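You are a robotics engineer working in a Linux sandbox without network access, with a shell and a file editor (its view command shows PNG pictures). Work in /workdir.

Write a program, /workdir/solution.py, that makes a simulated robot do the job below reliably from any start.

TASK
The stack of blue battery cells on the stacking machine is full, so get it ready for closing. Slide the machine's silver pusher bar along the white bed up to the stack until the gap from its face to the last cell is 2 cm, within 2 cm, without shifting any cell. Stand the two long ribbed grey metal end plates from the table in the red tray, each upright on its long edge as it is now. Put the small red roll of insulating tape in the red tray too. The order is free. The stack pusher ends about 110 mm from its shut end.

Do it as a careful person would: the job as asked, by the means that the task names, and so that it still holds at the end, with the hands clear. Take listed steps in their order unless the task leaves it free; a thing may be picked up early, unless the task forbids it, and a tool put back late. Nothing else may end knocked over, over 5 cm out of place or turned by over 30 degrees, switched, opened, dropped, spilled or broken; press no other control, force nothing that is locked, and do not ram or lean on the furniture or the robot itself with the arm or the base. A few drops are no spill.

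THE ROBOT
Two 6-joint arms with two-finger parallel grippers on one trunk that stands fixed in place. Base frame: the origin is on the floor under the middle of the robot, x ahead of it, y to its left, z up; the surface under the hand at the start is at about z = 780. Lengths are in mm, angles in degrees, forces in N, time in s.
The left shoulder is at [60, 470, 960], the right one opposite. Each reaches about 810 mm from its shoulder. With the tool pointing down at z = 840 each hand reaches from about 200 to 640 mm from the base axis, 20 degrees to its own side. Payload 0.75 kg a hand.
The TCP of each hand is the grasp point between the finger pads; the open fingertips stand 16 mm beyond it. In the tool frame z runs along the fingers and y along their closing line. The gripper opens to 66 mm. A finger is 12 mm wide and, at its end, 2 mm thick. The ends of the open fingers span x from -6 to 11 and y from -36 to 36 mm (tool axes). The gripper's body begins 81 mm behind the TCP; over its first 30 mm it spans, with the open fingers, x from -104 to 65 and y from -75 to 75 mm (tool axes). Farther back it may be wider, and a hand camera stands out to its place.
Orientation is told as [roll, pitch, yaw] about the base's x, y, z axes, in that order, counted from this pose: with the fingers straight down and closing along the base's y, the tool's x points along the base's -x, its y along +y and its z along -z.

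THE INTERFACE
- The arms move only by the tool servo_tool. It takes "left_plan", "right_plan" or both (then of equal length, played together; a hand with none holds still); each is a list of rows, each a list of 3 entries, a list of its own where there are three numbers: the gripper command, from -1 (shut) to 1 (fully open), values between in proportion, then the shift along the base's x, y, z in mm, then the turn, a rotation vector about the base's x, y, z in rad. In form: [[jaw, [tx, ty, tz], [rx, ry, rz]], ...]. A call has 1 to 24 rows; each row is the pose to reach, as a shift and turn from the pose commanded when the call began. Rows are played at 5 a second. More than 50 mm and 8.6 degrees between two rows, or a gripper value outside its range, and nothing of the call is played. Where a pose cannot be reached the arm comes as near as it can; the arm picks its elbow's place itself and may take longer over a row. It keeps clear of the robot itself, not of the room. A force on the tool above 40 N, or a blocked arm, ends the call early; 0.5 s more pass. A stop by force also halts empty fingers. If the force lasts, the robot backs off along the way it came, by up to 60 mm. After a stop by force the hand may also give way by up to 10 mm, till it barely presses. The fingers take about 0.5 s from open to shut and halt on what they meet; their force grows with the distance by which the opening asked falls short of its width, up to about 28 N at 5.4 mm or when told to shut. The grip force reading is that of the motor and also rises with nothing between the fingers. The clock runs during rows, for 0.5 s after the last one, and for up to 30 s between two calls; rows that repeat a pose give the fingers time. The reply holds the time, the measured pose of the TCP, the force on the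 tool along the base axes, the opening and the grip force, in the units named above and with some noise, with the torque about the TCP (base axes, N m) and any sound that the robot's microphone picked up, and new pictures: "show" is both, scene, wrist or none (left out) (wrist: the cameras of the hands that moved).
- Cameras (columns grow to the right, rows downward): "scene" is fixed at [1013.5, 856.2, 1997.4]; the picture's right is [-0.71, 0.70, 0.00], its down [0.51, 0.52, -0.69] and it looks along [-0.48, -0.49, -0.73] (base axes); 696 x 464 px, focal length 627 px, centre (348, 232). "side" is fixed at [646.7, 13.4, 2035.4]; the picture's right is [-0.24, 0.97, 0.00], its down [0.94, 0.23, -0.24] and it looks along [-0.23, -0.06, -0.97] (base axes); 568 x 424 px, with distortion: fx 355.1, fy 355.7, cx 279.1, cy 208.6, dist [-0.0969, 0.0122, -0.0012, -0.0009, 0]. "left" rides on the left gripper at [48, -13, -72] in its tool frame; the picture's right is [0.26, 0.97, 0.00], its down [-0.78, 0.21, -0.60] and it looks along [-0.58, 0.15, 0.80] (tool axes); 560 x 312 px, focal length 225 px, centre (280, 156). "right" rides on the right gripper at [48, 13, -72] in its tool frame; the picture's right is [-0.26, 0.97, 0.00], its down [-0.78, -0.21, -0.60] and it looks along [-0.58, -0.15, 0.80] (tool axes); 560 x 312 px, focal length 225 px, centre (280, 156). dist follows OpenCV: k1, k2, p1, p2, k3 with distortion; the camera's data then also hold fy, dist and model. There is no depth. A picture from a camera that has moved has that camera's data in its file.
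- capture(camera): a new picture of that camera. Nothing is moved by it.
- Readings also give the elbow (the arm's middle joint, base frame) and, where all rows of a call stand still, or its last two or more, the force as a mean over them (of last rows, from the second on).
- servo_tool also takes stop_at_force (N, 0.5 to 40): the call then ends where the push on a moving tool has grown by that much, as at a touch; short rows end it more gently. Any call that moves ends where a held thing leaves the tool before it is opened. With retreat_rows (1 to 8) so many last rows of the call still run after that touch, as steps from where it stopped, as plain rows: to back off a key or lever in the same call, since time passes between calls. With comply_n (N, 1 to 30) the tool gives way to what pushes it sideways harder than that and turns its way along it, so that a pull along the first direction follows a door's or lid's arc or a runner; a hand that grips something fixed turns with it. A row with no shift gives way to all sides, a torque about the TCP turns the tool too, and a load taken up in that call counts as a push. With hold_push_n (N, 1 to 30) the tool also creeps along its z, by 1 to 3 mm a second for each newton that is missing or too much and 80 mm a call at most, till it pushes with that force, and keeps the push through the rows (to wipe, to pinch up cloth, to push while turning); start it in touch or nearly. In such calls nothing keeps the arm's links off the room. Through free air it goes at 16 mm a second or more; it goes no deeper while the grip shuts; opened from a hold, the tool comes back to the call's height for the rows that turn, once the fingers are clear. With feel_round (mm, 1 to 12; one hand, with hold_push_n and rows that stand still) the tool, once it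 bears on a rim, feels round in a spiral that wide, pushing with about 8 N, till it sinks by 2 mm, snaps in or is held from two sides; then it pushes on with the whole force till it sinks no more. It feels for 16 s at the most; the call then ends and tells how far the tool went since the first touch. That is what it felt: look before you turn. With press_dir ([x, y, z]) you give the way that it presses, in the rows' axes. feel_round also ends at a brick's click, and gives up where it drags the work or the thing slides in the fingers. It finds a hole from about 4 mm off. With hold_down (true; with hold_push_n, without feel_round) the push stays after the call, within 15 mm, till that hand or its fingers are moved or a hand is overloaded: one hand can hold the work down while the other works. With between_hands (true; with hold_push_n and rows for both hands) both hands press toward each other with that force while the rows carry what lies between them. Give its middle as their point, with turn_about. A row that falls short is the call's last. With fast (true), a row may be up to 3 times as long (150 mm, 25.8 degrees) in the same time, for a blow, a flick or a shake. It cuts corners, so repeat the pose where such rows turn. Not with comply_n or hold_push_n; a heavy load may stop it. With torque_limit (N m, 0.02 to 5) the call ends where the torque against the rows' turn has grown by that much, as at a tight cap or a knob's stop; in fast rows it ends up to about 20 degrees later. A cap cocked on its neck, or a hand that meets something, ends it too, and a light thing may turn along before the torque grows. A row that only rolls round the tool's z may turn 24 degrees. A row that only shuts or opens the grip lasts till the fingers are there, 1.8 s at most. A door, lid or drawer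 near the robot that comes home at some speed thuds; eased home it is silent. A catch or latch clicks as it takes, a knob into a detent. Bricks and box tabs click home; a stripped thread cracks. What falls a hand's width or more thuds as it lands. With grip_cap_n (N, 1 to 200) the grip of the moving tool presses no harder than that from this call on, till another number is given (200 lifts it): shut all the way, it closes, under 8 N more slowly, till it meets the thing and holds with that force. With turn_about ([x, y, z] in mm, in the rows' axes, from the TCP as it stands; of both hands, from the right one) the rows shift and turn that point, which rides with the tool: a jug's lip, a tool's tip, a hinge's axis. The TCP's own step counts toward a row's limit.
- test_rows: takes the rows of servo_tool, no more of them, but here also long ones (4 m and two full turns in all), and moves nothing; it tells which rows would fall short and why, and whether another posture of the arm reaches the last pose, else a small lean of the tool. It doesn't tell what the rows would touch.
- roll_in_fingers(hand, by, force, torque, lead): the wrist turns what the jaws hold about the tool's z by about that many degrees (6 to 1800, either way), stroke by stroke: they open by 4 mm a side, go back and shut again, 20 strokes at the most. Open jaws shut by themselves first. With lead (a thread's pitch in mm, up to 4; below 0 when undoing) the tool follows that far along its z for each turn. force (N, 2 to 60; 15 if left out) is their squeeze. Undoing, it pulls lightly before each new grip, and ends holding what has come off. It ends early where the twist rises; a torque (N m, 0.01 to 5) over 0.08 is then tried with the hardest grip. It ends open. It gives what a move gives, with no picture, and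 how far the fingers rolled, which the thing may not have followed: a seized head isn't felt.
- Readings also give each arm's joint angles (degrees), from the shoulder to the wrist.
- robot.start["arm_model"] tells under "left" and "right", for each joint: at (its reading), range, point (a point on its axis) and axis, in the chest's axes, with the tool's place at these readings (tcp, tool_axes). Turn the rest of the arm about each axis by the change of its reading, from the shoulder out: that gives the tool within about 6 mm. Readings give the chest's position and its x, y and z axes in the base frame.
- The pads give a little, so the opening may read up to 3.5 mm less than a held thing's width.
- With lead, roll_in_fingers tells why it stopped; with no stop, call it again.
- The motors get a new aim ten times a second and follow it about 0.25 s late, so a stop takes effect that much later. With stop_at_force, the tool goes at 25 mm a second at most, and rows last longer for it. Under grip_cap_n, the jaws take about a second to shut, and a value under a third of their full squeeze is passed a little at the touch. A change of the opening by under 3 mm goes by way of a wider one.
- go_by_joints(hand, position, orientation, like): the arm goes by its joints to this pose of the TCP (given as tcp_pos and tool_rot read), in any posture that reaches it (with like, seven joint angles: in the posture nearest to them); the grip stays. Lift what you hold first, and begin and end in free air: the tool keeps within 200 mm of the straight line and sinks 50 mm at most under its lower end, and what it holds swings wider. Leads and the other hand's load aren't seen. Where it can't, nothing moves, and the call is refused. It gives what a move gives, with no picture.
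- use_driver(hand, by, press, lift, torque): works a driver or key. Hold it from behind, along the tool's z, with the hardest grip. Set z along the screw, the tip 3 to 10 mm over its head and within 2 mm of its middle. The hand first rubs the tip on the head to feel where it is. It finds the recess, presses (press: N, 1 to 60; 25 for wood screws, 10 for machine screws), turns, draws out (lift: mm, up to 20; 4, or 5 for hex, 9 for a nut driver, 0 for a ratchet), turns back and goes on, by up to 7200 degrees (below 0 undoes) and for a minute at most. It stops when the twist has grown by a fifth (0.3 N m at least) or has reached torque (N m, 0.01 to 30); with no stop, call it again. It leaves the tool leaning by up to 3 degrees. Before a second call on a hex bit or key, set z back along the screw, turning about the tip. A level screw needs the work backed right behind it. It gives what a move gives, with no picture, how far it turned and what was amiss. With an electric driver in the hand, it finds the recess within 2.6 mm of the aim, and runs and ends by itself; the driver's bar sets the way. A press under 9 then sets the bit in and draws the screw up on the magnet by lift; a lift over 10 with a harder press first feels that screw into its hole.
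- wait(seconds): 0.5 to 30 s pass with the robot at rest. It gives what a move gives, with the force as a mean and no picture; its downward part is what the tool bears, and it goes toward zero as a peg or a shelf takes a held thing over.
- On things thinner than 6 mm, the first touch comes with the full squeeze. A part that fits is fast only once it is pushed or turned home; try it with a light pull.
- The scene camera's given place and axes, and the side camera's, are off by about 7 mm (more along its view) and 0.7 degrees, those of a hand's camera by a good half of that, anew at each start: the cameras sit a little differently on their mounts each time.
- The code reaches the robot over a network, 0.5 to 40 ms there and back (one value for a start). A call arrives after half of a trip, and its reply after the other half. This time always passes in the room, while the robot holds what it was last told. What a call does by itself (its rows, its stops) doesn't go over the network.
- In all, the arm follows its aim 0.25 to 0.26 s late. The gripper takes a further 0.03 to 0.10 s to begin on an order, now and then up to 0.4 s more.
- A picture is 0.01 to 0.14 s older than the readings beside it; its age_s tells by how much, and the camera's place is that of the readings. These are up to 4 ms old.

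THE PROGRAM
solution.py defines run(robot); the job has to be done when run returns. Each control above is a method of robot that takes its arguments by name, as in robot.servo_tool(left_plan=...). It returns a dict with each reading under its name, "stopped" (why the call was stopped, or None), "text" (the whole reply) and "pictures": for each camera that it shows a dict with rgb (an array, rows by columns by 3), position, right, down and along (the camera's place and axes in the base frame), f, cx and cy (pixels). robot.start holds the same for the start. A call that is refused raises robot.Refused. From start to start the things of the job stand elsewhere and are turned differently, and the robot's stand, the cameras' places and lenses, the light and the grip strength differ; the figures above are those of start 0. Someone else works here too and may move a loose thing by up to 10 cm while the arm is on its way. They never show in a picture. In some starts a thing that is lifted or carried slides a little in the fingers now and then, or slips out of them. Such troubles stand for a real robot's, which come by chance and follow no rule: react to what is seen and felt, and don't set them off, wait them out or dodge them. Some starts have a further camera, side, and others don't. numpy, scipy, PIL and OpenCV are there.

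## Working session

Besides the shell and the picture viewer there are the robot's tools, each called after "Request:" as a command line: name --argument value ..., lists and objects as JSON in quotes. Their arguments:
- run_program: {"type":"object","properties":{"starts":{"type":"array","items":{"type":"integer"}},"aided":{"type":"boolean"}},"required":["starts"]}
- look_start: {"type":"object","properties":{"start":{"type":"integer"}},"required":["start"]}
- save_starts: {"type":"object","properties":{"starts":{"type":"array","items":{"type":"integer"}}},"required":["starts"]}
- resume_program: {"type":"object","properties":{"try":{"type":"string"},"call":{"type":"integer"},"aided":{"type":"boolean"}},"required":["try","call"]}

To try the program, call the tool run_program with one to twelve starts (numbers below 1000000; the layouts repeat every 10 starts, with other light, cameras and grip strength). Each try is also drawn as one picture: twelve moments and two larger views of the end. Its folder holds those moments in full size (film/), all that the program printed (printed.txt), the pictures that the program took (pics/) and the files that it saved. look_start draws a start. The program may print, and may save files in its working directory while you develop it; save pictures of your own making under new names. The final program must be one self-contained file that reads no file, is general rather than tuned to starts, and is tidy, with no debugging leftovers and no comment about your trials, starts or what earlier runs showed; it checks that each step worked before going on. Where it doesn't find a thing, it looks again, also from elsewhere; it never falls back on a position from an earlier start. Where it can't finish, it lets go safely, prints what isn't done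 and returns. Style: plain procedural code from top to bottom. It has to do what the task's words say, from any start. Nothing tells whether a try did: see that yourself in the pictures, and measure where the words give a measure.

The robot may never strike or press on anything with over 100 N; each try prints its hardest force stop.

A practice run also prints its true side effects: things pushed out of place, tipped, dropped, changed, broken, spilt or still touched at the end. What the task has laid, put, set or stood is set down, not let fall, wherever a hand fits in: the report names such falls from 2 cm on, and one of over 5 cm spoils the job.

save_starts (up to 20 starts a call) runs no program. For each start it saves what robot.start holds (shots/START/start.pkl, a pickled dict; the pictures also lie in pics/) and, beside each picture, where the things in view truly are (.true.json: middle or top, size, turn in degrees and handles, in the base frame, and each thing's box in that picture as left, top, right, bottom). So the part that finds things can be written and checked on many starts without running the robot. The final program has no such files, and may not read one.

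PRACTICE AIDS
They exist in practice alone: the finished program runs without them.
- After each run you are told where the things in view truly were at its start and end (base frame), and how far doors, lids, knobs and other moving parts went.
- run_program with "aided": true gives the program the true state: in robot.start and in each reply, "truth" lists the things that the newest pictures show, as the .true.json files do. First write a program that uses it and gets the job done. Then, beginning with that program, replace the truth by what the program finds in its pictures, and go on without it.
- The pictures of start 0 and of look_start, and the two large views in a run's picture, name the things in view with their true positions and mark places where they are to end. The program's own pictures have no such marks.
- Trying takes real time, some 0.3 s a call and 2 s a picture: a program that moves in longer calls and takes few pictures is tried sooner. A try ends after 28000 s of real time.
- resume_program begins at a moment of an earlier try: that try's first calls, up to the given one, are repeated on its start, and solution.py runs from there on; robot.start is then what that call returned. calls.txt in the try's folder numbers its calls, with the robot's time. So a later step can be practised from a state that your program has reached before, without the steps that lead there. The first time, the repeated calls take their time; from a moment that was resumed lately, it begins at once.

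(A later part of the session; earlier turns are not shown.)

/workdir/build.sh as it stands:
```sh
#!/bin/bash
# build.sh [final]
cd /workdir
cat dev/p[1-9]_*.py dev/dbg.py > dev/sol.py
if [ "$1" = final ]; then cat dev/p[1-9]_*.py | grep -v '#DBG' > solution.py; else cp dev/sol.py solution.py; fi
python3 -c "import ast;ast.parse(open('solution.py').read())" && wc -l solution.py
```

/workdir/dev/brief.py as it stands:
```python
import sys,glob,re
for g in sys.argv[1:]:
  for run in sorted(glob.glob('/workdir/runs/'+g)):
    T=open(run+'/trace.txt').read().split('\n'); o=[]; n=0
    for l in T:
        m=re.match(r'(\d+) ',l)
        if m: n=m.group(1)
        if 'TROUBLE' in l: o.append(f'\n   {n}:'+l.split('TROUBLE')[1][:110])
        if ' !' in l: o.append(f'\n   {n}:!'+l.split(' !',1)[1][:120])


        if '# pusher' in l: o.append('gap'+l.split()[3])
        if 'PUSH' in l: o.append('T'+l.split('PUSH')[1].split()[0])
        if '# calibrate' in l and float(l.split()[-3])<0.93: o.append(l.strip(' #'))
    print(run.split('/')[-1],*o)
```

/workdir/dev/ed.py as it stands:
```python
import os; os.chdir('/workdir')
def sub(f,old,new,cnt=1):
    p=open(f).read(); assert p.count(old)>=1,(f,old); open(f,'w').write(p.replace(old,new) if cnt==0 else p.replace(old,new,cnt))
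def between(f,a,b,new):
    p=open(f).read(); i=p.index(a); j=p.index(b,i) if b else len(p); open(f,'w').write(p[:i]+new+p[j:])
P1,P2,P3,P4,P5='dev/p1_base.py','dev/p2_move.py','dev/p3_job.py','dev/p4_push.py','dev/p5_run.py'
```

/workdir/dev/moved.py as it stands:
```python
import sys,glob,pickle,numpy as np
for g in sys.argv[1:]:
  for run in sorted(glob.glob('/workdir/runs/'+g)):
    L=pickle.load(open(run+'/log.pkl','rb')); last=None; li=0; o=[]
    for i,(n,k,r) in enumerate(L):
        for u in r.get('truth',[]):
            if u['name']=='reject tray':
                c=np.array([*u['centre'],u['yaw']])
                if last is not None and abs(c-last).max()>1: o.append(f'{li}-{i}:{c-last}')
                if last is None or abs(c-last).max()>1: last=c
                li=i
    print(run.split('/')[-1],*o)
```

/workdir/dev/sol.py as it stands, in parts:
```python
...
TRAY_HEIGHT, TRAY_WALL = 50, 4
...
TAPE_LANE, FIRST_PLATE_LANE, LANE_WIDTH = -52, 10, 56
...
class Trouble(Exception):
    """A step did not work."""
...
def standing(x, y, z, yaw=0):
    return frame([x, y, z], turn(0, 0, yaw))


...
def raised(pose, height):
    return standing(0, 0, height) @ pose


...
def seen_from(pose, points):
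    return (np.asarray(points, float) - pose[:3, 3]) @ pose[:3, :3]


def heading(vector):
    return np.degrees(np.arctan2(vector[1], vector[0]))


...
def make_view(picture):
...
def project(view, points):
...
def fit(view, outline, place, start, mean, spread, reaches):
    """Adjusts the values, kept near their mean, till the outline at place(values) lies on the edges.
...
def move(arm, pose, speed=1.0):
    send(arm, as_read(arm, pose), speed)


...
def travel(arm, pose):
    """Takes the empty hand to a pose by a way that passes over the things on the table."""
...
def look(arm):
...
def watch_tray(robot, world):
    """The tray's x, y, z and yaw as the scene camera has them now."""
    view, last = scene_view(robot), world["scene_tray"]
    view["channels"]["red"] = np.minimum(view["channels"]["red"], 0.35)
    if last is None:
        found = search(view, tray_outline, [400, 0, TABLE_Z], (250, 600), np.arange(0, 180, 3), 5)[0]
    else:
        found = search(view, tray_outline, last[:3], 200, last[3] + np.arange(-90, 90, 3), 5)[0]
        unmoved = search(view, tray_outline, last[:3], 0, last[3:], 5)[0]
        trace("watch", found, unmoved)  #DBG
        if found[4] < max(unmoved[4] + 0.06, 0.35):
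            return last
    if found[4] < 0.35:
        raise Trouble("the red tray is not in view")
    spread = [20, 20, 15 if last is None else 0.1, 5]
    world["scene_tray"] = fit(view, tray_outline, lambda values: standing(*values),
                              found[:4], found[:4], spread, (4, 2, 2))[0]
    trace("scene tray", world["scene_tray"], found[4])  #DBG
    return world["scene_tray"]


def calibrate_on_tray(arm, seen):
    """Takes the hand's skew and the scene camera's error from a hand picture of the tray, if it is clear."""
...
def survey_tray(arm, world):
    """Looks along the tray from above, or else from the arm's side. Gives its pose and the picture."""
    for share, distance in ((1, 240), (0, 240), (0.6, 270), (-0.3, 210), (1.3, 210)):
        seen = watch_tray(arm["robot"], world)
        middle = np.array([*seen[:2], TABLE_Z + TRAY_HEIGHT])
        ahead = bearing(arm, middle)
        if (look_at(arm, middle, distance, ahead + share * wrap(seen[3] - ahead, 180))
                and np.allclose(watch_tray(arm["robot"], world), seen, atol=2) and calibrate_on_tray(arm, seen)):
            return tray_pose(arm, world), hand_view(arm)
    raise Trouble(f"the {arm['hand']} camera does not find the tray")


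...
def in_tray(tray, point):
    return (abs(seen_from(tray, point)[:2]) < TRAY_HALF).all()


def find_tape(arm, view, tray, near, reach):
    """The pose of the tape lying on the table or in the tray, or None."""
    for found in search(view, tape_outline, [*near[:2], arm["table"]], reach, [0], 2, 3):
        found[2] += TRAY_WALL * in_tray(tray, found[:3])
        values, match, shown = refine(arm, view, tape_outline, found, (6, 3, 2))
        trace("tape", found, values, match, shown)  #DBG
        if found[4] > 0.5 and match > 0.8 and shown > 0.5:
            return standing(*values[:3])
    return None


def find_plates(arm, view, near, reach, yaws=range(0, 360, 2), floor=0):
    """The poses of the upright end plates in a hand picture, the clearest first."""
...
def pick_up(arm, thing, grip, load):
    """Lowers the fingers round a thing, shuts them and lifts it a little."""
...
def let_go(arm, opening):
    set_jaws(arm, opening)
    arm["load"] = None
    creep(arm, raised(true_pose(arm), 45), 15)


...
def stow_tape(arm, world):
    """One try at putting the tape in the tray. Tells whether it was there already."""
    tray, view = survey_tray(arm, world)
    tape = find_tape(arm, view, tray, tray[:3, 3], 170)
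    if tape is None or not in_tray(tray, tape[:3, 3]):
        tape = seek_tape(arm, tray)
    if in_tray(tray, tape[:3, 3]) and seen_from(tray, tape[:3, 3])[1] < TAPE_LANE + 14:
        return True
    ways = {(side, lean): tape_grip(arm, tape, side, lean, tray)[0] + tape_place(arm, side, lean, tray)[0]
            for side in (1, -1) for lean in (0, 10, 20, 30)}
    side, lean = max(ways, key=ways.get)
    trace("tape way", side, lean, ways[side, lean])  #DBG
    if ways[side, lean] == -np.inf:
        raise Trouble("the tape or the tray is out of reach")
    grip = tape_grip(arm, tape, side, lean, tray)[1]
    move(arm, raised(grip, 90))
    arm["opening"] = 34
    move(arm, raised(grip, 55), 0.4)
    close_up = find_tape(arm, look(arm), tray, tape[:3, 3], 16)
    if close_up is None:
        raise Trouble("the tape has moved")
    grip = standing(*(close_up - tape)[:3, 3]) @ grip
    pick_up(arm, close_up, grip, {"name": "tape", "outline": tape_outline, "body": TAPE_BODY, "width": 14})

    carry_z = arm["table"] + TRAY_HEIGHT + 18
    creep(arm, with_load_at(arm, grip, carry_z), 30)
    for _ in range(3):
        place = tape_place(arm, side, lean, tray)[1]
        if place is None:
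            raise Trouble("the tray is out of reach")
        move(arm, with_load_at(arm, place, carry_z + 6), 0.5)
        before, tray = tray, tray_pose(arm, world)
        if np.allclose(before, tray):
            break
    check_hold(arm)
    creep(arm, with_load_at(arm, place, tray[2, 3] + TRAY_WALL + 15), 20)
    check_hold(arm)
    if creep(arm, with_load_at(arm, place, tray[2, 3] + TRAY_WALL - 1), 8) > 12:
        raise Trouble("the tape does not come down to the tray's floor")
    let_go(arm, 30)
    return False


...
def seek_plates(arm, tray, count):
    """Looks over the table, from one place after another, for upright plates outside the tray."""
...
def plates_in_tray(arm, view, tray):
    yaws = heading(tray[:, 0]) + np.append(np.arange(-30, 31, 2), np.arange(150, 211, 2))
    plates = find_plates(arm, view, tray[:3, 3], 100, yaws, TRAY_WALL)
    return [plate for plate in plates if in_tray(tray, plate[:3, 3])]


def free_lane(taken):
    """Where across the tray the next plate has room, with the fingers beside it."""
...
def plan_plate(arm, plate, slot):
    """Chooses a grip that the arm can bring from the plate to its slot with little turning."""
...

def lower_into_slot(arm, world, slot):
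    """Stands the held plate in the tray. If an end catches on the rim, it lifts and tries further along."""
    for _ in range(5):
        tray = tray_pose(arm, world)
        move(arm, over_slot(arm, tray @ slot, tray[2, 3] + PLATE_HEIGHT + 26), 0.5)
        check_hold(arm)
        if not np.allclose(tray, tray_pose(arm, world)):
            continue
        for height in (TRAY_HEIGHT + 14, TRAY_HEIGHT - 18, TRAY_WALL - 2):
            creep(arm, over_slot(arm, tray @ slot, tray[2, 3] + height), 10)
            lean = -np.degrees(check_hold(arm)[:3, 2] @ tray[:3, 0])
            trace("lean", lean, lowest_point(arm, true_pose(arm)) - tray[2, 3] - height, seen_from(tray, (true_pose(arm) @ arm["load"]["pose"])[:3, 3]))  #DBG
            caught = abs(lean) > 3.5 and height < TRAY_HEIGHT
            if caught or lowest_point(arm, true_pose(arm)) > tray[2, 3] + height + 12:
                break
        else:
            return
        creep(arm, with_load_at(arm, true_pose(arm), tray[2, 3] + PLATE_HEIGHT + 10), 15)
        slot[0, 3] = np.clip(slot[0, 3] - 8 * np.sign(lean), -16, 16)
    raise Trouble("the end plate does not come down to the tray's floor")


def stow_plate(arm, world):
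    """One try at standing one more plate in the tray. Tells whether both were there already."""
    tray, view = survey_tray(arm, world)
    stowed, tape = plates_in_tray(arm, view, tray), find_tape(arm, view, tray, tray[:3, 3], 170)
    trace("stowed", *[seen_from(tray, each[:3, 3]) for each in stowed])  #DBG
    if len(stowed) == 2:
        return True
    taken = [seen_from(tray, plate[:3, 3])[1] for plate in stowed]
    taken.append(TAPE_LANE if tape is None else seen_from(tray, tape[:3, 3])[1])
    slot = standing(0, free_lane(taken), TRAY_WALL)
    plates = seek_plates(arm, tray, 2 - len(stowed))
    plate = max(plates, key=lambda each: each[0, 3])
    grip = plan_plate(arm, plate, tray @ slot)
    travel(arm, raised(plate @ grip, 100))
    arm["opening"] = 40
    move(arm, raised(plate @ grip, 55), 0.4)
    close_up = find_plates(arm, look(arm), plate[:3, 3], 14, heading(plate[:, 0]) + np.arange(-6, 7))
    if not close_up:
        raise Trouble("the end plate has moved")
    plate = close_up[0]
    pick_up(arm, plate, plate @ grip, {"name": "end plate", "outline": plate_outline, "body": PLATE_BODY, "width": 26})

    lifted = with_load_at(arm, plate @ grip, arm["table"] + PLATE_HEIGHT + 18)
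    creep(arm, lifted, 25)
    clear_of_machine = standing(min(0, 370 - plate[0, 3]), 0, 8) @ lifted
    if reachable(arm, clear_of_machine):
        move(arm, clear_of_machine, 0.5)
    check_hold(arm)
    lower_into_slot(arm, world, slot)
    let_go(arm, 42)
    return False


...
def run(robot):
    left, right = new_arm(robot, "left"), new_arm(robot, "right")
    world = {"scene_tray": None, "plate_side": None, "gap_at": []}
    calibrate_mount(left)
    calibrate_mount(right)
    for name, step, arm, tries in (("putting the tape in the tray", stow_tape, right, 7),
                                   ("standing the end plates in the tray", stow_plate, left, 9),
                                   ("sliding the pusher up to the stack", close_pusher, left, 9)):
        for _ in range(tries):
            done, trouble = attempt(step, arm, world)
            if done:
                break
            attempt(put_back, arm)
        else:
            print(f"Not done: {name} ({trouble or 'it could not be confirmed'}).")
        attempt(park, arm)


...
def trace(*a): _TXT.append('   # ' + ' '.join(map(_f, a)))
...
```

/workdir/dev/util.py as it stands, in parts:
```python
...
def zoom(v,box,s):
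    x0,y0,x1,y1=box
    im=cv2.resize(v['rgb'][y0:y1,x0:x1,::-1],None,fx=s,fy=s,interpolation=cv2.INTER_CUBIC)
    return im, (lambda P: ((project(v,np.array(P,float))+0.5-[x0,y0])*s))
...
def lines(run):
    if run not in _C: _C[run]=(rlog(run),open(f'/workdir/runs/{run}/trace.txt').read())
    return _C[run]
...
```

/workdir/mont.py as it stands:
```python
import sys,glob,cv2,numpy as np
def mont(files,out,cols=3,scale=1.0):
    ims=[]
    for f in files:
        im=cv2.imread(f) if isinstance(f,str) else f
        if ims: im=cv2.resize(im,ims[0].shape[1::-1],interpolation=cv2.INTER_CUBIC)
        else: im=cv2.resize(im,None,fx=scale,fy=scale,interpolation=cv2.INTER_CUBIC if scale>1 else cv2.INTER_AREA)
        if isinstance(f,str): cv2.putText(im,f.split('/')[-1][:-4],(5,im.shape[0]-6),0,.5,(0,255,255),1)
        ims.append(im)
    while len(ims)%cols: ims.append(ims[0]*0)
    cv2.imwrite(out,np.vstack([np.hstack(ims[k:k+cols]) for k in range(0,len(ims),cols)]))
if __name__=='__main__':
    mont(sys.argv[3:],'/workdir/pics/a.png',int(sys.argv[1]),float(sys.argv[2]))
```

```bash
cd /workdir/dev && sed -n '/^166 /,/^187 /p' ../runs/015_start332/trace.txt | grep -E '# (watch|scene)' | cut -c1-120; cat > t26.py <<'E'
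from util import *
L,T=lines('015_start332')
ims=[]
for i in (1,166,170,175):
    v=make_view(L[i]['pictures']['scene']); c=project(v,np.array([345,70,800.])).astype(int)
    im,f=zoom(v,(c[0]-100,c[1]-80,c[0]+100,c[1]+70),2); ims.append(im)
mont(ims,'/workdir/pics/a.png',4,1)
E
grep -E '^(16[5-9]|17[0-6]) ' ../runs/015_start332/trace.txt | cut -c1-30 | tr '\n' ';'; python3 t26.py; cat t21.py; python3 moved.py '01[015]*' | tail -20
```

```text
   # watch [341.9 87.1 787.7 90.6 0.97] [341.9 87.1 787.7 90.6 0.97]
   # watch [346.9 87.1 787.7 90.6 0.92] [341.9 87.1 787.7 90.6 0.83]
   # scene tray [342.7 86.9 787.7 90.5] 0.92
   # watch [347.7 86.9 787.7 90.5 0.93] [342.7 86.9 787.7 90.5 0.85]
   # scene tray [342.8 86.9 787.7 90.5] 0.93
   # watch [347.8 86.9 787.7 90.5 0.92] [342.8 86.9 787.7 90.5 0.84]
   # scene tray [342.6 86.9 787.7 90.5] 0.92
   # watch [347.6 86.9 787.7 90.5 0.92] [342.6 86.9 787.7 90.5 0.84]
   # scene tray [342.6 86.9 787.7 90.5] 0.92
   # watch [347.6 86.9 787.7 90.5 0.92] [342.6 86.9 787.7 90.5 0.83]
   # scene tray [342.6 86.9 787.7 90.5] 0.92
   # watch [347.6 86.9 787.7 90.5 0.92] [342.6 86.9 787.7 90.5 0.83]
   # scene tray [342.6 86.9 787.7 90.5] 0.92
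   # watch [347.6 86.9 787.7 90.5 0.92] [342.6 86.9 787.7 90.5 0.83]
   # scene tray [342.6 86.9 787.7 90.5] 0.92
   # watch [347.6 86.9 787.7 90.5 0.92] [342.6 86.9 787.7 90.5 0.83]
   # scene tray [342.7 86.9 787.7 90.5] 0.92
   # watch [347.7 86.9 787.7 90.5 0.92] [342.7 86.9 787.7 90.5 0.83]
   # scene tray [342.7 86.9 787.7 90.5] 0.92
165 l t168 d[-5 1 -5.0] p[279.;166 l t169 d[0 0 0] p[279 396.;167 capture {'camera': 'scene';168 l t173 d[0 -329 -2.0] p[28;169 l t174 d[0 0 0] p[281.2 72;170 capture {'camera': 'scene';171 capture {'camera': 'scene';172 l t175 d[1 0 0] p[281.5 72;173 l t176 d[0 0 0] p[281.6 72;174 capture {'camera': 'scene';175 capture {'camera': 'scene';176 l t177 d[-0 -0 -0] p[281.7;from util import *
from multiprocessing import Pool
def one(run):
    L,T=lines(run); o=[]; world={'scene_tray':None}; first=None; worst=0; n=0
    for i,r in enumerate(L[:330]):
        if 'scene' in r['pictures']:
            class R:
                def capture(camera): return r
            sol._TXT.clear(); s=watch_tray(R,world); u=truth_of(r,'reject tray')[0]; e=np.array([*(s[:2]-u['centre'][:2]),wrap(s[3]-u['yaw'],180)])
            if first is None: first=e
            n+=1
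            if any('scene tray' in t for t in sol._TXT) or abs(e-first).max()>worst+1: o.append(f"{i}{'*' if len(sol._TXT)>1 else ''}:{e-first}"); worst=abs(e-first).max()
    return f'{run} n{n} '+' '.join(o[1:])
if __name__=='__main__':
    runs=[r.split('/')[-1] for g in sys.argv[1:] for r in sorted(glob.glob('/workdir/runs/'+g))]
    for r in Pool(2).map(one,runs): print(re.sub(r' +',' ',r))
011_start104 162-163:[0. 3. 0. 0.]
011_start105
011_start106
011_start107
011_start108
011_start109
011_start112
011_start118
015_start103
015_start310
015_start321
015_start332
015_start343
015_start354 168-169:[-1.  2.  0.  0.]
015_start365
015_start376
015_start387
015_start398
015_start409
015_start413Traceback (most recent call last):
  File "/workdir/dev/t26.py", line 5, in <module>
    v=make_view(L[i]['pictures']['scene']); c=project(v,np.array([345,70,800.])).astype(int)
                ~~~~~~~~~~~~~~~~^^^^^^^^^
KeyError: 'scene'
```

View /workdir/pics/a.png

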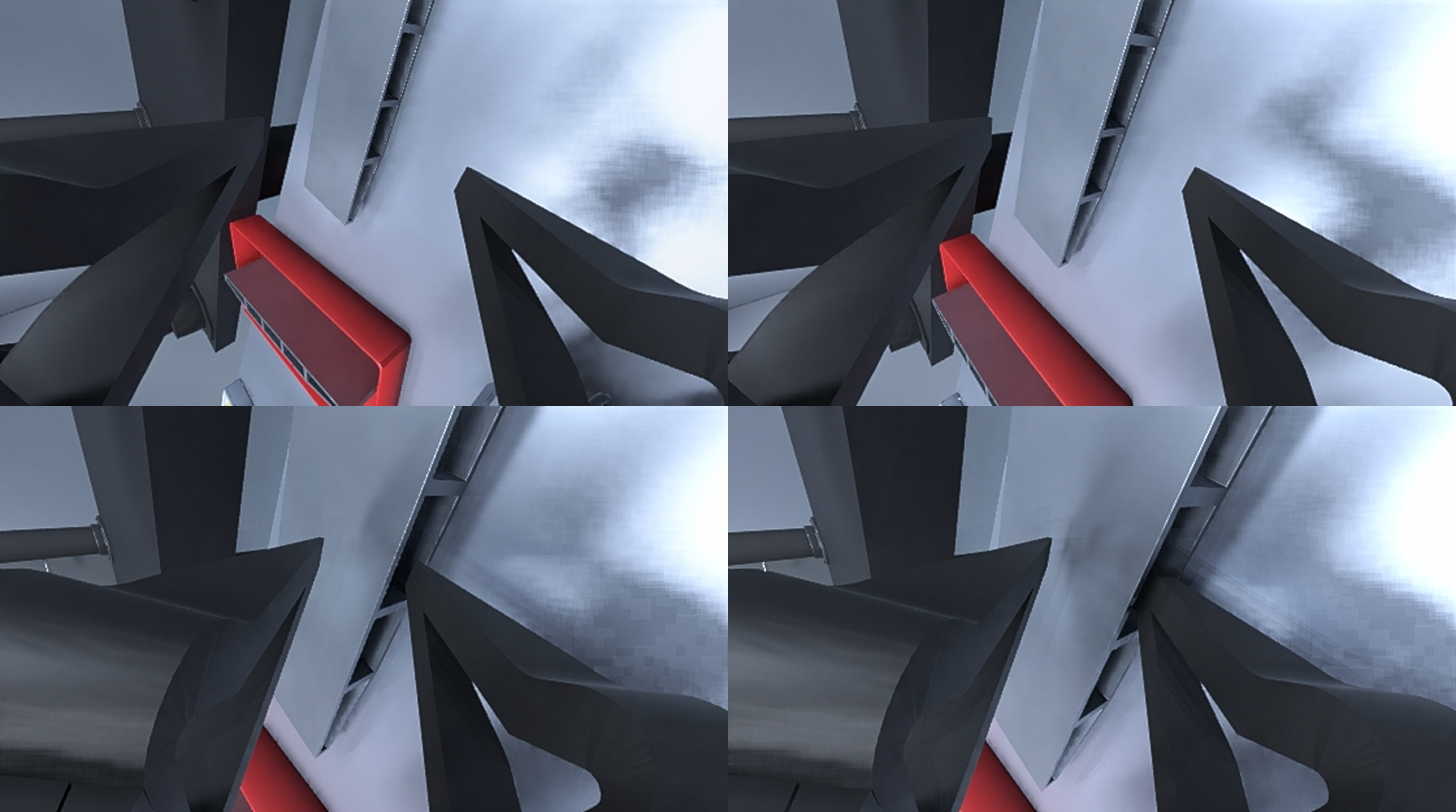

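```bash
cd /workdir/dev && python3 - <<'E'
from ed import *
sub(P2,'''    world["scene_tray"] = fit(view, tray_outline, lambda values: standing(*values),
                              found[:4], found[:4], spread, (4, 2, 2))[0]
''','''    now = fit(view, tray_outline, lambda values: standing(*values), found[:4], found[:4], spread, (4, 2, 2))[0]
    if last is None or (abs(now - last) > [2, 2, 2, 1]).any():
        world["scene_tray"] = now
''')
sub(P2,"and np.allclose(watch_tray(arm[\"robot\"], world), seen, atol=2) and calibrate_on_tray(arm, seen)):","and np.allclose(watch_tray(arm[\"robot\"], world), seen) and calibrate_on_tray(arm, seen)):")
sub(P3,'''    if in_tray(tray, tape[:3, 3]) and seen_from(tray, tape[:3, 3])[1] < TAPE_LANE + 14:
''','''    if world["tape_set_down"] and in_tray(tray, tape[:3, 3]) and lane_of(tray, tape) < TAPE_LANE + 14:
''')
sub(P3,'''    pick_up(arm, close_up, grip, {"name": "tape"''','''    world["tape_set_down"] = False
    pick_up(arm, close_up, grip, {"name": "tape"''')
sub(P3,'''    let_go(arm, 30)
''','''    world["tape_set_down"] = True
    let_go(arm, 30)
''')
sub(P2,'''def find_tape(arm''','''def lane_of(tray, thing):
    return seen_from(tray, thing[:3, 3])[1]


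def find_tape(arm''')
sub(P5,'"gap_at": []}','"tape_set_down": False, "plate_lanes": [], "gap_at": []}')
between(P3,"def stow_plate(arm, world):","    pick_up(arm, plate, plate @ grip",'''def stow_plate(arm, world):
    """One try at standing one more plate in the tray. Tells whether both were there already."""
    tray, view = survey_tray(arm, world)
    inside, tape = plates_in_tray(arm, view, tray), find_tape(arm, view, tray, tray[:3, 3], 170)
    trace("stowed", *[seen_from(tray, each[:3, 3]) for each in inside])  #DBG
    taken, strays = [], []
    for plate in inside:
        if any(abs(lane_of(tray, plate) - lane) < 20 for lane in world["plate_lanes"]):
            taken.append(lane_of(tray, plate))
        else:
            strays.append(plate)
    if len(taken) == 2:
        return True
    plates = strays or seek_plates(arm, tray, 2 - len(taken))
    slot = standing(0, free_lane([*taken, TAPE_LANE if tape is None else lane_of(tray, tape)]), TRAY_WALL)
    plate = max(plates, key=lambda each: each[0, 3])
    grip = plan_plate(arm, plate, tray @ slot)
    travel(arm, raised(plate @ grip, 100))
    arm["opening"] = 40
    move(arm, raised(plate @ grip, 55), 0.4)
    close_up = find_plates(arm, look(arm), plate[:3, 3], 14, heading(plate[:, 0]) + np.arange(-6, 7))
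    if not close_up:
        raise Trouble("the end plate has moved")
    plate = close_up[0]
''')
sub(P3,'''    lower_into_slot(arm, world, slot)
''','''    lower_into_slot(arm, world, slot)
    world["plate_lanes"] = [*taken, slot[1, 3]]
''')
E
cat > x2.py <<'E'

# practice harness: opens the jaws in mid-carry to stage a drop
_DROPS = {'left': 3, 'right': 1}
class _Dropper:
    def __init__(s, r):
        s.r = r; s.start = s.last = r.start; s.Refused = r.Refused; s.capture = r.capture
        s.rng = np.random.default_rng(int(abs(r.start['left_tcp_pos'][1]) * 10 + abs(r.start['left_tcp_pos'][0]) * 1000))
    def servo_tool(s, **k):
        h = 'left' if 'left_plan' in k else 'right'; rows = k[h + '_plan']
        if _DROPS[h] and rows[0][0] == -1 and s.last[h + '_opening'] > 8 and np.hypot(*rows[-1][1][:2]) > 60 and len(rows) > 3:
            _DROPS[h] -= 1
            i = int(s.rng.integers(0, len(rows))); rows = [list(r) for r in (rows + [rows[-1]] * 3)[:i + 4]]
            for r in rows[i:i + 2]: r[0] = 2 * (s.last[h + '_opening'] + 6) / 66 - 1
            if len(rows) > 24: rows = rows[1::2][:len(rows) - 24] + rows[2 * (len(rows) - 24):]
            s.r.servo_tool(**{h + '_plan': rows})
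            s.last = s.r.servo_tool(**{h + '_plan': [[-1, [0, 0, 0], [0, 0, 0]]] * 3}, show='both')
            t = ' | '.join('%s %d t%d' % (np.array(u['centre']).astype(int), u['yaw'], u['tilt']) for u in s.last['truth'] if u['name'] == ('ribbed end plate' if h == 'left' else 'insulating tape'))
            trace('TROUBLE DROP', h, np.array(s.last[h + '_tcp_pos']).round(), t)
            return dict(s.last, stopped='staged')
        s.last = s.r.servo_tool(**k)
        return s.last
_run2 = run
def run(robot): _run2(_Dropper(robot))
E
cd .. && ./build.sh && cat dev/sol.py dev/x2.py > solution.py; sed -i "s/if 'TROUBLE' in l: o/if 'TROUBLE' in l and 'staged' not in l and not (o and o[-1].endswith(l.split('TROUBLE')[1][:110])): o/" dev/brief.py
```

```text
1044 solution.py
```

Request:
run_program --starts '[500,501,502,503,504,506,508,509]' --aided true

```text
start 500: the program ran to its end; ended at 465 s after 319 calls; force stops 0; side effects: end plate tipped; end plate tipped; end plate was dropped, not set down; end plate was dropped, not set down; ribbed end plate was let fall 10 cm into its place; ribbed end plate was let fall 10 cm into its place; picture: runs/016_start500/film.png
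truly, at the start (base frame, mm): stack pusher middle [788.0, 301.0, 899.0], slid to -150.0 (shut 90.0, open -500.0); ribbed end plate middle [274.0, 424.0, 816.0], turned 6.0 degrees; reject tray middle [395.0, 106.0, 805.0], turned 172.0 degrees; ribbed end plate middle [353.0, 400.0, 816.0], turned 0.0 degrees; insulating tape middle [390.0, -147.0, 789.0], turned 17.0 degrees; stack press button middle [560.0, -485.0, 832.0], slid to -0.0 (shut 0.0, open 5.0); pusher back button middle [560.0, -430.0, 832.0], slid to -0.0 (shut 0.0, open 5.0); cell call button middle [560.0, -540.0, 832.0], slid to -0.0 (shut 0.0, open 5.0); clamp switch middle [560.0, -608.0, 838.0], turned to -45.0 degrees (shut -45.0, open 45.0)
truly, at the end (base frame, mm): stack pusher middle [788.0, 170.0, 899.0], slid to -18.5 (shut 90.0, open -500.0); ribbed end plate middle [327.0, 329.0, 809.0], turned 30.0 degrees; reject tray middle [396.0, 110.0, 805.0], turned 171.0 degrees; ribbed end plate middle [401.0, 357.0, 793.0], turned 38.0 degrees; insulating tape middle [287.0, 69.0, 793.0], turned 38.0 degrees; busbar middle [425.0, 563.0, 787.0], turned -87.0 degrees; busbar middle [473.0, 563.0, 787.0], turned -91.0 degrees; pusher back button middle [560.0, -430.0, 832.0], slid to -0.0 (shut 0.0, open 5.0); busbar middle [425.0, 619.0, 787.0], turned -93.0 degrees; stack press button middle [560.0, -485.0, 832.0], slid to -0.0 (shut 0.0, open 5.0); busbar tray middle [450.0, 620.0, 790.0], turned -90.0 degrees; cell call button middle [560.0, -540.0, 832.0], slid to -0.0 (shut 0.0, open 5.0); busbar middle [473.0, 619.0, 787.0], turned -94.0 degrees; busbar middle [425.0, 675.0, 787.0], turned -94.0 degrees; clamp switch middle [560.0, -608.0, 838.0], turned to -45.0 degrees (shut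 -45.0, open 45.0); busbar middle [473.0, 675.0, 787.0], turned -89.0 degrees
truly, parts that move: stack pusher slides from 90 (shut) to -500 (open) mm: -150 at the start, -150 to -18.5 on the way, -18.5 at the end; stack press button slides from 0 (shut) to 5 (open) mm: -0 at the start, -0 to -0 on the way, -0 at the end; pusher back button slides from 0 (shut) to 5 (open) mm: -0 at the start, -0 to -0 on the way, -0 at the end; cell call button slides from 0 (shut) to 5 (open) mm: -0 at the start, -0 to -0 on the way, -0 at the end; clamp switch turns from -45 (shut) to 45 (open) degrees: -45 at the start, -45 to -45 on the way, -45 at the end; hold-down clamp slides from 0 (shut) to 10 (open) mm: -0 at the start, -0 to -0 on the way, -0 at the end
Not done: standing the end plates in the tray (no upright end plate is found on the table).

start 501: the program ran to its end; ended at 531 s after 386 calls; force stops 0; side effects: end plate tipped; end plate on the floor; end plate was dropped, not set down; end plate was dropped, not set down; ribbed end plate was let fall 5 cm into its place; insulating tape was let fall 3 cm into its place; picture: runs/016_start501/film.png
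truly, at the start (base frame, mm): stack pusher middle [788.0, 301.0, 899.0], slid to -150.0 (shut 90.0, open -500.0); ribbed end plate middle [283.0, 400.0, 816.0], turned 0.0 degrees; reject tray middle [345.0, 70.0, 805.0], turned -90.0 degrees; ribbed end plate middle [353.0, 400.0, 816.0], turned 0.0 degrees; insulating tape middle [364.0, -160.0, 789.0], turned -127.0 degrees; busbar middle [425.0, 563.0, 787.0], turned -87.0 degrees; stack press button middle [560.0, -485.0, 832.0], slid to -0.0 (shut 0.0, open 5.0); pusher back button middle [560.0, -430.0, 832.0], slid to -0.0 (shut 0.0, open 5.0); cell call button middle [560.0, -540.0, 832.0], slid to -0.0 (shut 0.0, open 5.0); busbar middle [473.0, 563.0, 787.0], turned -91.0 degrees; clamp switch middle [560.0, -608.0, 838.0], turned to -45.0 degrees (shut -45.0, open 45.0); busbar middle [425.0, 619.0, 787.0], turned -93.0 degrees
truly, at the end (base frame, mm): stack pusher middle [788.0, 171.0, 899.0], slid to -19.9 (shut 90.0, open -500.0); ribbed end plate middle [-43.0, 275.0, 13.0], turned -88.0 degrees; reject tray middle [345.0, 70.0, 805.0], turned -90.0 degrees; ribbed end plate middle [337.0, 133.0, 848.0], turned -1.0 degrees; insulating tape middle [376.0, -94.0, 839.0], turned -144.0 degrees; busbar middle [425.0, 563.0, 787.0], turned -87.0 degrees; pusher back button middle [560.0, -430.0, 832.0], slid to -0.0 (shut 0.0, open 5.0); busbar middle [473.0, 563.0, 787.0], turned -91.0 degrees; stack press button middle [560.0, -485.0, 832.0], slid to -0.0 (shut 0.0, open 5.0); busbar middle [425.0, 619.0, 787.0], turned -93.0 degrees; busbar tray middle [450.0, 620.0, 790.0], turned -90.0 degrees; cell call button middle [560.0, -540.0, 832.0], slid to -0.0 (shut 0.0, open 5.0); busbar middle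 [473.0, 619.0, 787.0], turned -94.0 degrees; clamp switch middle [560.0, -608.0, 838.0], turned to -45.0 degrees (shut -45.0, open 45.0); busbar middle [425.0, 675.0, 787.0], turned -94.0 degrees; busbar middle [473.0, 675.0, 787.0], turned -89.0 degrees
truly, parts that move: stack pusher slides from 90 (shut) to -500 (open) mm: -150 at the start, -150 to -19.9 on the way, -19.9 at the end; stack press button slides from 0 (shut) to 5 (open) mm: -0 at the start, -0 to -0 on the way, -0 at the end; pusher back button slides from 0 (shut) to 5 (open) mm: -0 at the start, -0 to -0 on the way, -0 at the end; cell call button slides from 0 (shut) to 5 (open) mm: -0 at the start, -0 to -0 on the way, -0 at the end; clamp switch turns from -45 (shut) to 45 (open) degrees: -45 at the start, -45 to -45 on the way, -45 at the end; main switch turns from -90 (shut) to 0 (open) degrees: 0 at the start, 0 to 0 on the way, 0 at the end; hold-down clamp slides from 0 (shut) to 10 (open) mm: -0 at the start, -0 to -0 on the way, -0 at the end
Not done: putting the tape in the tray (the tape is not found).
Not done: standing the end plates in the tray (no upright end plate is found on the table).

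start 502: the program ran to its end; ended at 397 s after 305 calls; force stops 0; side effects: end plate was dropped, not set down; end plate was dropped, not set down; ribbed end plate was let fall 6 cm into its place; ribbed end plate was let fall 6 cm into its place; picture: runs/016_start502/film.png
truly, at the start (base frame, mm): stack pusher middle [788.0, 301.0, 899.0], slid to -150.0 (shut 90.0, open -500.0); ribbed end plate middle [283.0, 400.0, 816.0], turned 0.0 degrees; reject tray middle [345.0, 70.0, 805.0], turned -90.0 degrees; ribbed end plate middle [336.0, 416.0, 816.0], turned 174.0 degrees; insulating tape middle [355.0, -207.0, 789.0], turned 117.0 degrees; busbar middle [425.0, 563.0, 787.0], turned -87.0 degrees; busbar middle [473.0, 563.0, 787.0], turned -91.0 degrees; busbar middle [425.0, 619.0, 787.0], turned -93.0 degrees; busbar tray middle [450.0, 620.0, 790.0], turned -90.0 degrees; busbar middle [473.0, 619.0, 787.0], turned -94.0 degrees; stack press button middle [560.0, -485.0, 832.0], slid to -0.0 (shut 0.0, open 5.0); pusher back button middle [560.0, -430.0, 832.0], slid to -0.0 (shut 0.0, open 5.0); busbar middle [425.0, 675.0, 787.0], turned -94.0 degrees; cell call button middle [560.0, -540.0, 832.0], slid to -0.0 (shut 0.0, open 5.0); busbar middle [473.0, 675.0, 787.0], turned -89.0 degrees; clamp switch middle [560.0, -608.0, 838.0], turned to -45.0 degrees (shut -45.0, open 45.0)
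truly, at the end (base frame, mm): stack pusher middle [788.0, 170.0, 899.0], slid to -18.6 (shut 90.0, open -500.0); ribbed end plate middle [330.0, 91.0, 844.0], turned 0.0 degrees; reject tray middle [345.0, 70.0, 805.0], turned -90.0 degrees; ribbed end plate middle [340.0, 319.0, 848.0], turned -179.0 degrees; insulating tape middle [398.0, -31.0, 793.0], turned 167.0 degrees; busbar middle [425.0, 563.0, 787.0], turned -87.0 degrees; pusher back button middle [560.0, -430.0, 832.0], slid to -0.0 (shut 0.0, open 5.0); busbar middle [473.0, 563.0, 787.0], turned -91.0 degrees; stack press button middle [560.0, -485.0, 832.0], slid to -0.0 (shut 0.0, open 5.0); busbar middle [425.0, 619.0, 787.0], turned -93.0 degrees; cell call button middle [560.0, -540.0, 832.0], slid to -0.0 (shut 0.0, open 5.0); busbar tray middle [450.0, 620.0, 790.0], turned -90.0 degrees; busbar middle [473.0, 619.0, 787.0], turned -94.0 degrees; clamp switch middle [560.0, -608.0, 838.0], turned to -45.0 degrees (shut -45.0, open 45.0); busbar middle [425.0, 675.0, 787.0], turned -94.0 degrees; busbar middle [473.0, 675.0, 787.0], turned -89.0 degrees
truly, parts that move: stack pusher slides from 90 (shut) to -500 (open) mm: -150 at the start, -150 to -18.6 on the way, -18.6 at the end; stack press button slides from 0 (shut) to 5 (open) mm: -0 at the start, -0 to -0 on the way, -0 at the end; pusher back button slides from 0 (shut) to 5 (open) mm: -0 at the start, -0 to -0 on the way, -0 at the end; cell call button slides from 0 (shut) to 5 (open) mm: -0 at the start, -0 to -0 on the way, -0 at the end; clamp switch turns from -45 (shut) to 45 (open) degrees: -45 at the start, -45 to -45 on the way, -45 at the end; hold-down clamp slides from 0 (shut) to 10 (open) mm: -0 at the start, -0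 to -0 on the way, -0 at the end
Not done: standing the end plates in the tray (the end plate has moved).

start 503: the program ran to its end; ended at 517 s after 377 calls; force stops 1, the hardest at 40 N; side effects: end plate tipped; end plate tipped; tape tipped; end plate was dropped, not set down; end plate was dropped, not set down; ribbed end plate was let fall 8 cm into its place; picture: runs/016_start503/film.png
truly, at the start (base frame, mm): stack pusher middle [788.0, 301.0, 899.0], slid to -150.0 (shut 90.0, open -500.0); ribbed end plate middle [283.0, 400.0, 816.0], turned 0.0 degrees; reject tray middle [393.0, 94.0, 805.0], turned -171.0 degrees; ribbed end plate middle [441.0, 383.0, 816.0], turned -140.0 degrees; insulating tape middle [361.0, -123.0, 789.0], turned -130.0 degrees; stack press button middle [560.0, -485.0, 832.0], slid to -0.0 (shut 0.0, open 5.0); pusher back button middle [560.0, -430.0, 832.0], slid to -0.0 (shut 0.0, open 5.0); cell call button middle [560.0, -540.0, 832.0], slid to -0.0 (shut 0.0, open 5.0); clamp switch middle [560.0, -608.0, 838.0], turned to -45.0 degrees (shut -45.0, open 45.0)
truly, at the end (base frame, mm): stack pusher middle [788.0, 173.0, 899.0], slid to -21.5 (shut 90.0, open -500.0); ribbed end plate middle [252.0, 337.0, 793.0], turned 162.0 degrees; reject tray middle [393.0, 94.0, 805.0], turned -172.0 degrees; ribbed end plate middle [411.0, 352.0, 793.0], turned 125.0 degrees; insulating tape middle [348.0, 38.0, 793.0], turned 179.0 degrees; busbar middle [425.0, 563.0, 787.0], turned -87.0 degrees; pusher back button middle [560.0, -430.0, 832.0], slid to -0.0 (shut 0.0, open 5.0); busbar middle [473.0, 563.0, 787.0], turned -91.0 degrees; stack press button middle [560.0,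 -485.0, 832.0], slid to -0.0 (shut 0.0, open 5.0); busbar middle [425.0, 619.0, 787.0], turned -93.0 degrees; cell call button middle [560.0, -540.0, 832.0], slid to -0.0 (shut 0.0, open 5.0); busbar tray middle [450.0, 620.0, 790.0], turned -90.0 degrees; busbar middle [473.0, 619.0, 787.0], turned -94.0 degrees; clamp switch middle [560.0, -608.0, 838.0], turned to -45.0 degrees (shut -45.0, open 45.0); busbar middle [425.0, 675.0, 787.0], turned -94.0 degrees; busbar middle [473.0, 675.0, 787.0], turned -89.0 degrees
truly, parts that move: stack pusher slides from 90 (shut) to -500 (open) mm: -150 at the start, -150 to -21.5 on the way, -21.5 at the end; stack press button slides from 0 (shut) to 5 (open) mm: -0 at the start, -0 to -0 on the way, -0 at the end; pusher back button slides from 0 (shut) to 5 (open) mm: -0 at the start, -0 to -0 on the way, -0 at the end; cell call button slides from 0 (shut) to 5 (open) mm: -0 at the start, -0 to -0 on the way, -0 at the end; clamp switch turns from -45 (shut) to 45 (open) degrees: -45 at the start, -45 to -45 on the way, -45 at the end; hold-down clamp slides from 0 (shut) to 10 (open) mm: -0 at the start, -0 to -0 on the way, -0 at the end
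Not done: standing the end plates in the tray (no upright end plate is found on the table).

start 504: the program ran to its end; ended at 445 s after 326 calls; force stops 0; side effects: end plate tipped; end plate tipped; end plate was dropped, not set down; end plate was dropped, not set down; ribbed end plate was let fall 10 cm into its place; ribbed end plate was let fall 9 cm into its place; picture: runs/016_start504/film.png
truly, at the start (base frame, mm): stack pusher middle [788.0, 351.0, 899.0], slid to -150.0 (shut 90.0, open -500.0); ribbed end plate middle [311.0, 429.0, 816.0], turned -7.0 degrees; reject tray middle [412.0, 111.0, 805.0], turned -7.0 degrees; ribbed end plate middle [383.0, 394.0, 816.0], turned 5.0 degrees; insulating tape middle [337.0, -216.0, 789.0], turned 175.0 degrees; busbar middle [425.0, 613.0, 787.0], turned -87.0 degrees; main switch middle [325.0, -757.0, 852.0], turned to 0.0 degrees (shut -90.0, open 0.0); cell call button middle [560.0, -490.0, 832.0], slid to -0.0 (shut 0.0, open 5.0); stack press button middle [560.0, -435.0, 832.0], slid to -0.0 (shut 0.0, open 5.0); clamp switch middle [560.0, -558.0, 838.0], turned to -45.0 degrees (shut -45.0, open 45.0); busbar middle [473.0, 613.0, 787.0], turned -91.0 degrees; pusher back button middle [560.0, -380.0, 832.0], slid to -0.0 (shut 0.0, open 5.0); busbar middle [425.0, 669.0, 787.0], turned -93.0 degrees
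truly, at the end (base frame, mm): stack pusher middle [788.0, 223.0, 899.0], slid to -22.1 (shut 90.0, open -500.0); ribbed end plate middle [365.0, 348.0, 811.0], turned 26.0 degrees; reject tray middle [412.0, 104.0, 805.0], turned -8.0 degrees; ribbed end plate middle [425.0, 351.0, 793.0], turned 23.0 degrees; insulating tape middle [350.0, 66.0, 793.0], turned -157.0 degrees; stack press button middle [560.0, -435.0, 832.0], slid to -0.0 (shut 0.0, open 5.0); pusher back button middle [560.0, -380.0, 832.0], slid to -0.0 (shut 0.0, open 5.0); cell call button middle [560.0, -490.0, 832.0], slid to -0.0 (shut 0.0, open 5.0); busbar middle [425.0, 613.0, 787.0], turned -87.0 degrees; clamp switch middle [560.0, -558.0, 838.0], turned to -45.0 degrees (shut -45.0, open 45.0); busbar middle [473.0, 613.0, 787.0], turned -91.0 degrees; main switch middle [325.0, -757.0, 852.0], turned to 0.0 degrees (shut -90.0, open 0.0); busbar middle [425.0, 669.0, 787.0], turned -93.0 degrees; busbar tray middle [450.0, 670.0, 790.0], turned -90.0 degrees; busbar middle [473.0, 669.0, 787.0], turned -94.0 degrees
truly, parts that move: stack pusher slides from 90 (shut) to -500 (open) mm: -150 at the start, -150 to -22.1 on the way, -22.1 at the end; main switch turns from -90 (shut) to 0 (open) degrees: 0 at the start, 0 to 0 on the way, 0 at the end; cell call button slides from 0 (shut) to 5 (open) mm: -0 at the start, -0 to -0 on the way, -0 at the end; stack press button slides from 0 (shut) to 5 (open) mm: -0 at the start, -0 to -0 on the way, -0 at the end; clamp switch turns from -45 (shut) to 45 (open) degrees: -45 at the start, -45 to -45 on the way, -45 at the end; pusher back button slides from 0 (shut) to 5 (open) mm: -0 at the start, -0 to -0 on the way, -0 at the end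; middle cupboard right door turns from 0 (shut) to 110 (open) degrees: 0 at the start, 0 to 0 on the way, 0 at the end
Not done: standing the end plates in the tray (no upright end plate is found on the table).

start 506: the program ran to its end; ended at 532 s after 394 calls; force stops 0; side effects: end plate tipped; end plate tipped; tape tipped; end plate was dropped, not set down; end plate was dropped, not set down; ribbed end plate was let fall 9 cm into its place; picture: runs/016_start506/film.png
truly, at the start (base frame, mm): stack pusher middle [788.0, 301.0, 899.0], slid to -150.0 (shut 90.0, open -500.0); ribbed end plate middle [274.0, 456.0, 816.0], turned -4.0 degrees; reject tray middle [371.0, 45.0, 805.0], turned 173.0 degrees; ribbed end plate middle [353.0, 410.0, 816.0], turned 1.0 degrees; insulating tape middle [333.0, -157.0, 789.0], turned 129.0 degrees; stack press button middle [560.0, -485.0, 832.0], slid to -0.0 (shut 0.0, open 5.0); pusher back button middle [560.0, -430.0, 832.0], slid to -0.0 (shut 0.0, open 5.0); cell call button middle [560.0, -540.0, 832.0], slid to -0.0 (shut 0.0, open 5.0); clamp switch middle [560.0, -608.0, 838.0], turned to -45.0 degrees (shut -45.0, open 45.0)
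truly, at the end (base frame, mm): stack pusher middle [788.0, 170.0, 899.0], slid to -19.2 (shut 90.0, open -500.0); ribbed end plate middle [340.0, 240.0, 810.0], turned 1.0 degrees; reject tray middle [371.0, 45.0, 805.0], turned 173.0 degrees; ribbed end plate middle [419.0, 332.0, 793.0], turned 36.0 degrees; insulating tape middle [274.0, -15.0, 814.0], turned 162.0 degrees; busbar middle [425.0, 563.0, 787.0], turned -87.0 degrees; pusher back button middle [560.0, -430.0, 832.0], slid to -0.0 (shut 0.0, open 5.0); busbar middle [473.0, 563.0, 787.0], turned -91.0 degrees; stack press button middle [560.0, -485.0, 832.0], slid to -0.0 (shut 0.0, open 5.0); busbar middle [425.0, 619.0, 787.0], turned -93.0 degrees; cell call button middle [560.0, -540.0, 832.0], slid to -0.0 (shut 0.0, open 5.0); busbar tray middle [450.0, 620.0, 790.0], turned -90.0 degrees; busbar middle [473.0, 619.0, 787.0], turned -94.0 degrees; clamp switch middle [560.0, -608.0, 838.0], turned to -45.0 degrees (shut -45.0, open 45.0); busbar middle [425.0, 675.0, 787.0], turned -94.0 degrees; busbar middle [473.0, 675.0, 787.0], turned -89.0 degrees
truly, parts that move: stack pusher slides from 90 (shut) to -500 (open) mm: -150 at the start, -150 to -19.2 on the way, -19.2 at the end; stack press button slides from 0 (shut) to 5 (open) mm: -0 at the start, -0 to -0 on the way, -0 at the end; pusher back button slides from 0 (shut) to 5 (open) mm: -0 at the start, -0 to -0 on the way, -0 at the end; cell call button slides from 0 (shut) to 5 (open) mm: -0 at the start, -0 to -0 on the way, -0 at the end; clamp switch turns from -45 (shut) to 45 (open) degrees: -45 at the start, -45 to -45 on the way, -45 at the end; main switch turns from -90 (shut) to 0 (open) degrees: 0 at the start, 0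 to 0 on the way, 0 at the end; feed start button slides from 0 (shut) to 5 (open) mm: -0 at the start, -0 to -0 on the way, -0 at the end; hold-down clamp slides from 0 (shut) to 10 (open) mm: -0 at the start, -0 to -0 on the way, -0 at the end
Not done: putting the tape in the tray (the tape is not found).
Not done: standing the end plates in the tray (no upright end plate is found on the table).

start 508: the program ran to its end; ended at 572 s after 422 calls; force stops 1, the hardest at 40 N; side effects: end plate tipped; end plate tipped; end plate was dropped, not set down; end plate was dropped, not set down; ribbed end plate was let fall 11 cm into its place; ribbed end plate was let fall 12 cm into its place; picture: runs/016_start508/film.png
truly, at the start (base frame, mm): stack pusher middle [788.0, 301.0, 899.0], slid to -150.0 (shut 90.0, open -500.0); ribbed end plate middle [274.0, 424.0, 816.0], turned 8.0 degrees; reject tray middle [387.0, 65.0, 805.0], turned -156.0 degrees; ribbed end plate middle [353.0, 400.0, 816.0], turned 0.0 degrees; insulating tape middle [265.0, -142.0, 789.0], turned 1.0 degrees; busbar middle [425.0, 563.0, 787.0], turned -87.0 degrees; stack press button middle [560.0, -485.0, 832.0], slid to -0.0 (shut 0.0, open 5.0); pusher back button middle [560.0, -430.0, 832.0], slid to -0.0 (shut 0.0, open 5.0); cell call button middle [560.0, -540.0, 832.0], slid to -0.0 (shut 0.0, open 5.0); busbar middle [473.0, 563.0, 787.0], turned -91.0 degrees; clamp switch middle [560.0, -608.0, 838.0], turned to -45.0 degrees (shut -45.0, open 45.0); busbar middle [425.0, 619.0, 787.0], turned -93.0 degrees
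truly, at the end (base frame, mm): stack pusher middle [788.0, 176.0, 899.0], slid to -25.3 (shut 90.0, open -500.0); ribbed end plate middle [368.0, 114.0, 797.0], turned 129.0 degrees; reject tray middle [387.0, 65.0, 805.0], turned -156.0 degrees; ribbed end plate middle [340.0, 255.0, 793.0], turned 118.0 degrees; insulating tape middle [297.0, -74.0, 839.0], turned -18.0 degrees; busbar middle [425.0, 563.0, 787.0], turned -87.0 degrees; pusher back button middle [560.0, -430.0, 832.0], slid to -0.0 (shut 0.0, open 5.0); stack press button middle [560.0, -485.0, 832.0], slid to -0.0 (shut 0.0, open 5.0); cell call button middle [560.0, -540.0, 832.0], slid to -0.0 (shut 0.0, open 5.0); busbar middle [473.0, 563.0, 787.0], turned -91.0 degrees; busbar middle [425.0, 619.0, 787.0], turned -93.0 degrees; busbar tray middle [450.0, 620.0, 790.0], turned -90.0 degrees; clamp switch middle [560.0, -608.0, 838.0], turned to -45.0 degrees (shut -45.0, open 45.0); busbar middle [473.0, 619.0, 787.0], turned -94.0 degrees; busbar middle [425.0, 675.0, 787.0], turned -94.0 degrees
truly, parts that move: stack pusher slides from 90 (shut) to -500 (open) mm: -150 at the start, -150.2 to -25.3 on the way, -25.3 at the end; stack press button slides from 0 (shut) to 5 (open) mm: -0 at the start, -0 to -0 on the way, -0 at the end; pusher back button slides from 0 (shut) to 5 (open) mm: -0 at the start, -0 to -0 on the way, -0 at the end; cell call button slides from 0 (shut) to 5 (open) mm: -0 at the start, -0 to -0 on the way, -0 at the end; clamp switch turns from -45 (shut) to 45 (open) degrees: -45 at the start, -45 to -45 on the way, -45 at the end; middle cupboard right door turns from 0 (shut) to 110 (open) degrees: 0 at the start, 0 to 0 on the way, 0 at the end; middle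 cupboard left door turns from 0 (shut) to 110 (open) degrees: 0 at the start, 0 to 0 on the way, 0 at the end; main switch turns from -90 (shut) to 0 (open) degrees: 0 at the start, 0 to 0 on the way, 0 at the end
Not done: putting the tape in the tray (the tape is not found).
Not done: standing the end plates in the tray (no upright end plate is found on the table).

start 509: the program ran to its end; ended at 499 s after 357 calls; force stops 0; side effects: end plate tipped; end plate tipped; end plate was dropped, not set down; end plate was dropped, not set down; ribbed end plate was let fall 9 cm into its place; ribbed end plate was let fall 7 cm into its place; picture: runs/016_start509/film.png
truly, at the start (base frame, mm): stack pusher middle [788.0, 301.0, 899.0], slid to -150.0 (shut 90.0, open -500.0); ribbed end plate middle [274.0, 387.0, 816.0], turned -177.0 degrees; reject tray middle [404.0, 22.0, 805.0], turned 19.0 degrees; ribbed end plate middle [354.0, 354.0, 816.0], turned -11.0 degrees; insulating tape middle [367.0, -217.0, 789.0], turned 77.0 degrees; stack press button middle [560.0, -485.0, 832.0], slid to -0.0 (shut 0.0, open 5.0); pusher back button middle [560.0, -430.0, 832.0], slid to -0.0 (shut 0.0, open 5.0); cell call button middle [560.0, -540.0, 832.0], slid to -0.0 (shut 0.0, open 5.0); clamp switch middle [560.0, -608.0, 838.0], turned to -45.0 degrees (shut -45.0, open 45.0)
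truly, at the end (base frame, mm): stack pusher middle [788.0, 171.0, 899.0], slid to -19.5 (shut 90.0, open -500.0); ribbed end plate middle [422.0, -17.0, 810.0], turned 24.0 degrees; reject tray middle [403.0, 24.0, 805.0], turned 19.0 degrees; ribbed end plate middle [384.0, 88.0, 818.0], turned -71.0 degrees; insulating tape middle [329.0, -70.0, 794.0], turned 67.0 degrees; busbar middle [425.0, 563.0, 787.0], turned -87.0 degrees; pusher back button middle [560.0, -430.0, 832.0], slid to -0.0 (shut 0.0, open 5.0); stack press button middle [560.0, -485.0, 832.0], slid to -0.0 (shut 0.0, open 5.0); busbar middle [473.0, 563.0, 787.0], turned -91.0 degrees; busbar middle [425.0, 619.0, 787.0], turned -93.0 degrees; cell call button middle [560.0, -540.0, 832.0], slid to -0.0 (shut 0.0, open 5.0); busbar tray middle [450.0, 620.0, 790.0], turned -90.0 degrees; busbar middle [473.0, 619.0, 787.0], turned -94.0 degrees; clamp switch middle [560.0, -608.0, 838.0], turned to -45.0 degrees (shut -45.0, open 45.0); busbar middle [425.0, 675.0, 787.0], turned -94.0 degrees; busbar middle [473.0, 675.0, 787.0], turned -89.0 degrees
truly, parts that move: stack pusher slides from 90 (shut) to -500 (open) mm: -150 at the start, -150.1 to -19.5 on the way, -19.5 at the end; stack press button slides from 0 (shut) to 5 (open) mm: -0 at the start, -0 to -0 on the way, -0 at the end; pusher back button slides from 0 (shut) to 5 (open) mm: -0 at the start, -0 to -0 on the way, -0 at the end; cell call button slides from 0 (shut) to 5 (open) mm: -0 at the start, -0 to -0 on the way, -0 at the end; clamp switch turns from -45 (shut) to 45 (open) degrees: -45 at the start, -45 to -45 on the way, -45 at the end; hold-down clamp slides from 0 (shut) to 10 (open) mm: -0 at the start, -0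 to -0 on the way, -0 at the end
Not done: standing the end plates in the tray (no upright end plate is found on the table).
```

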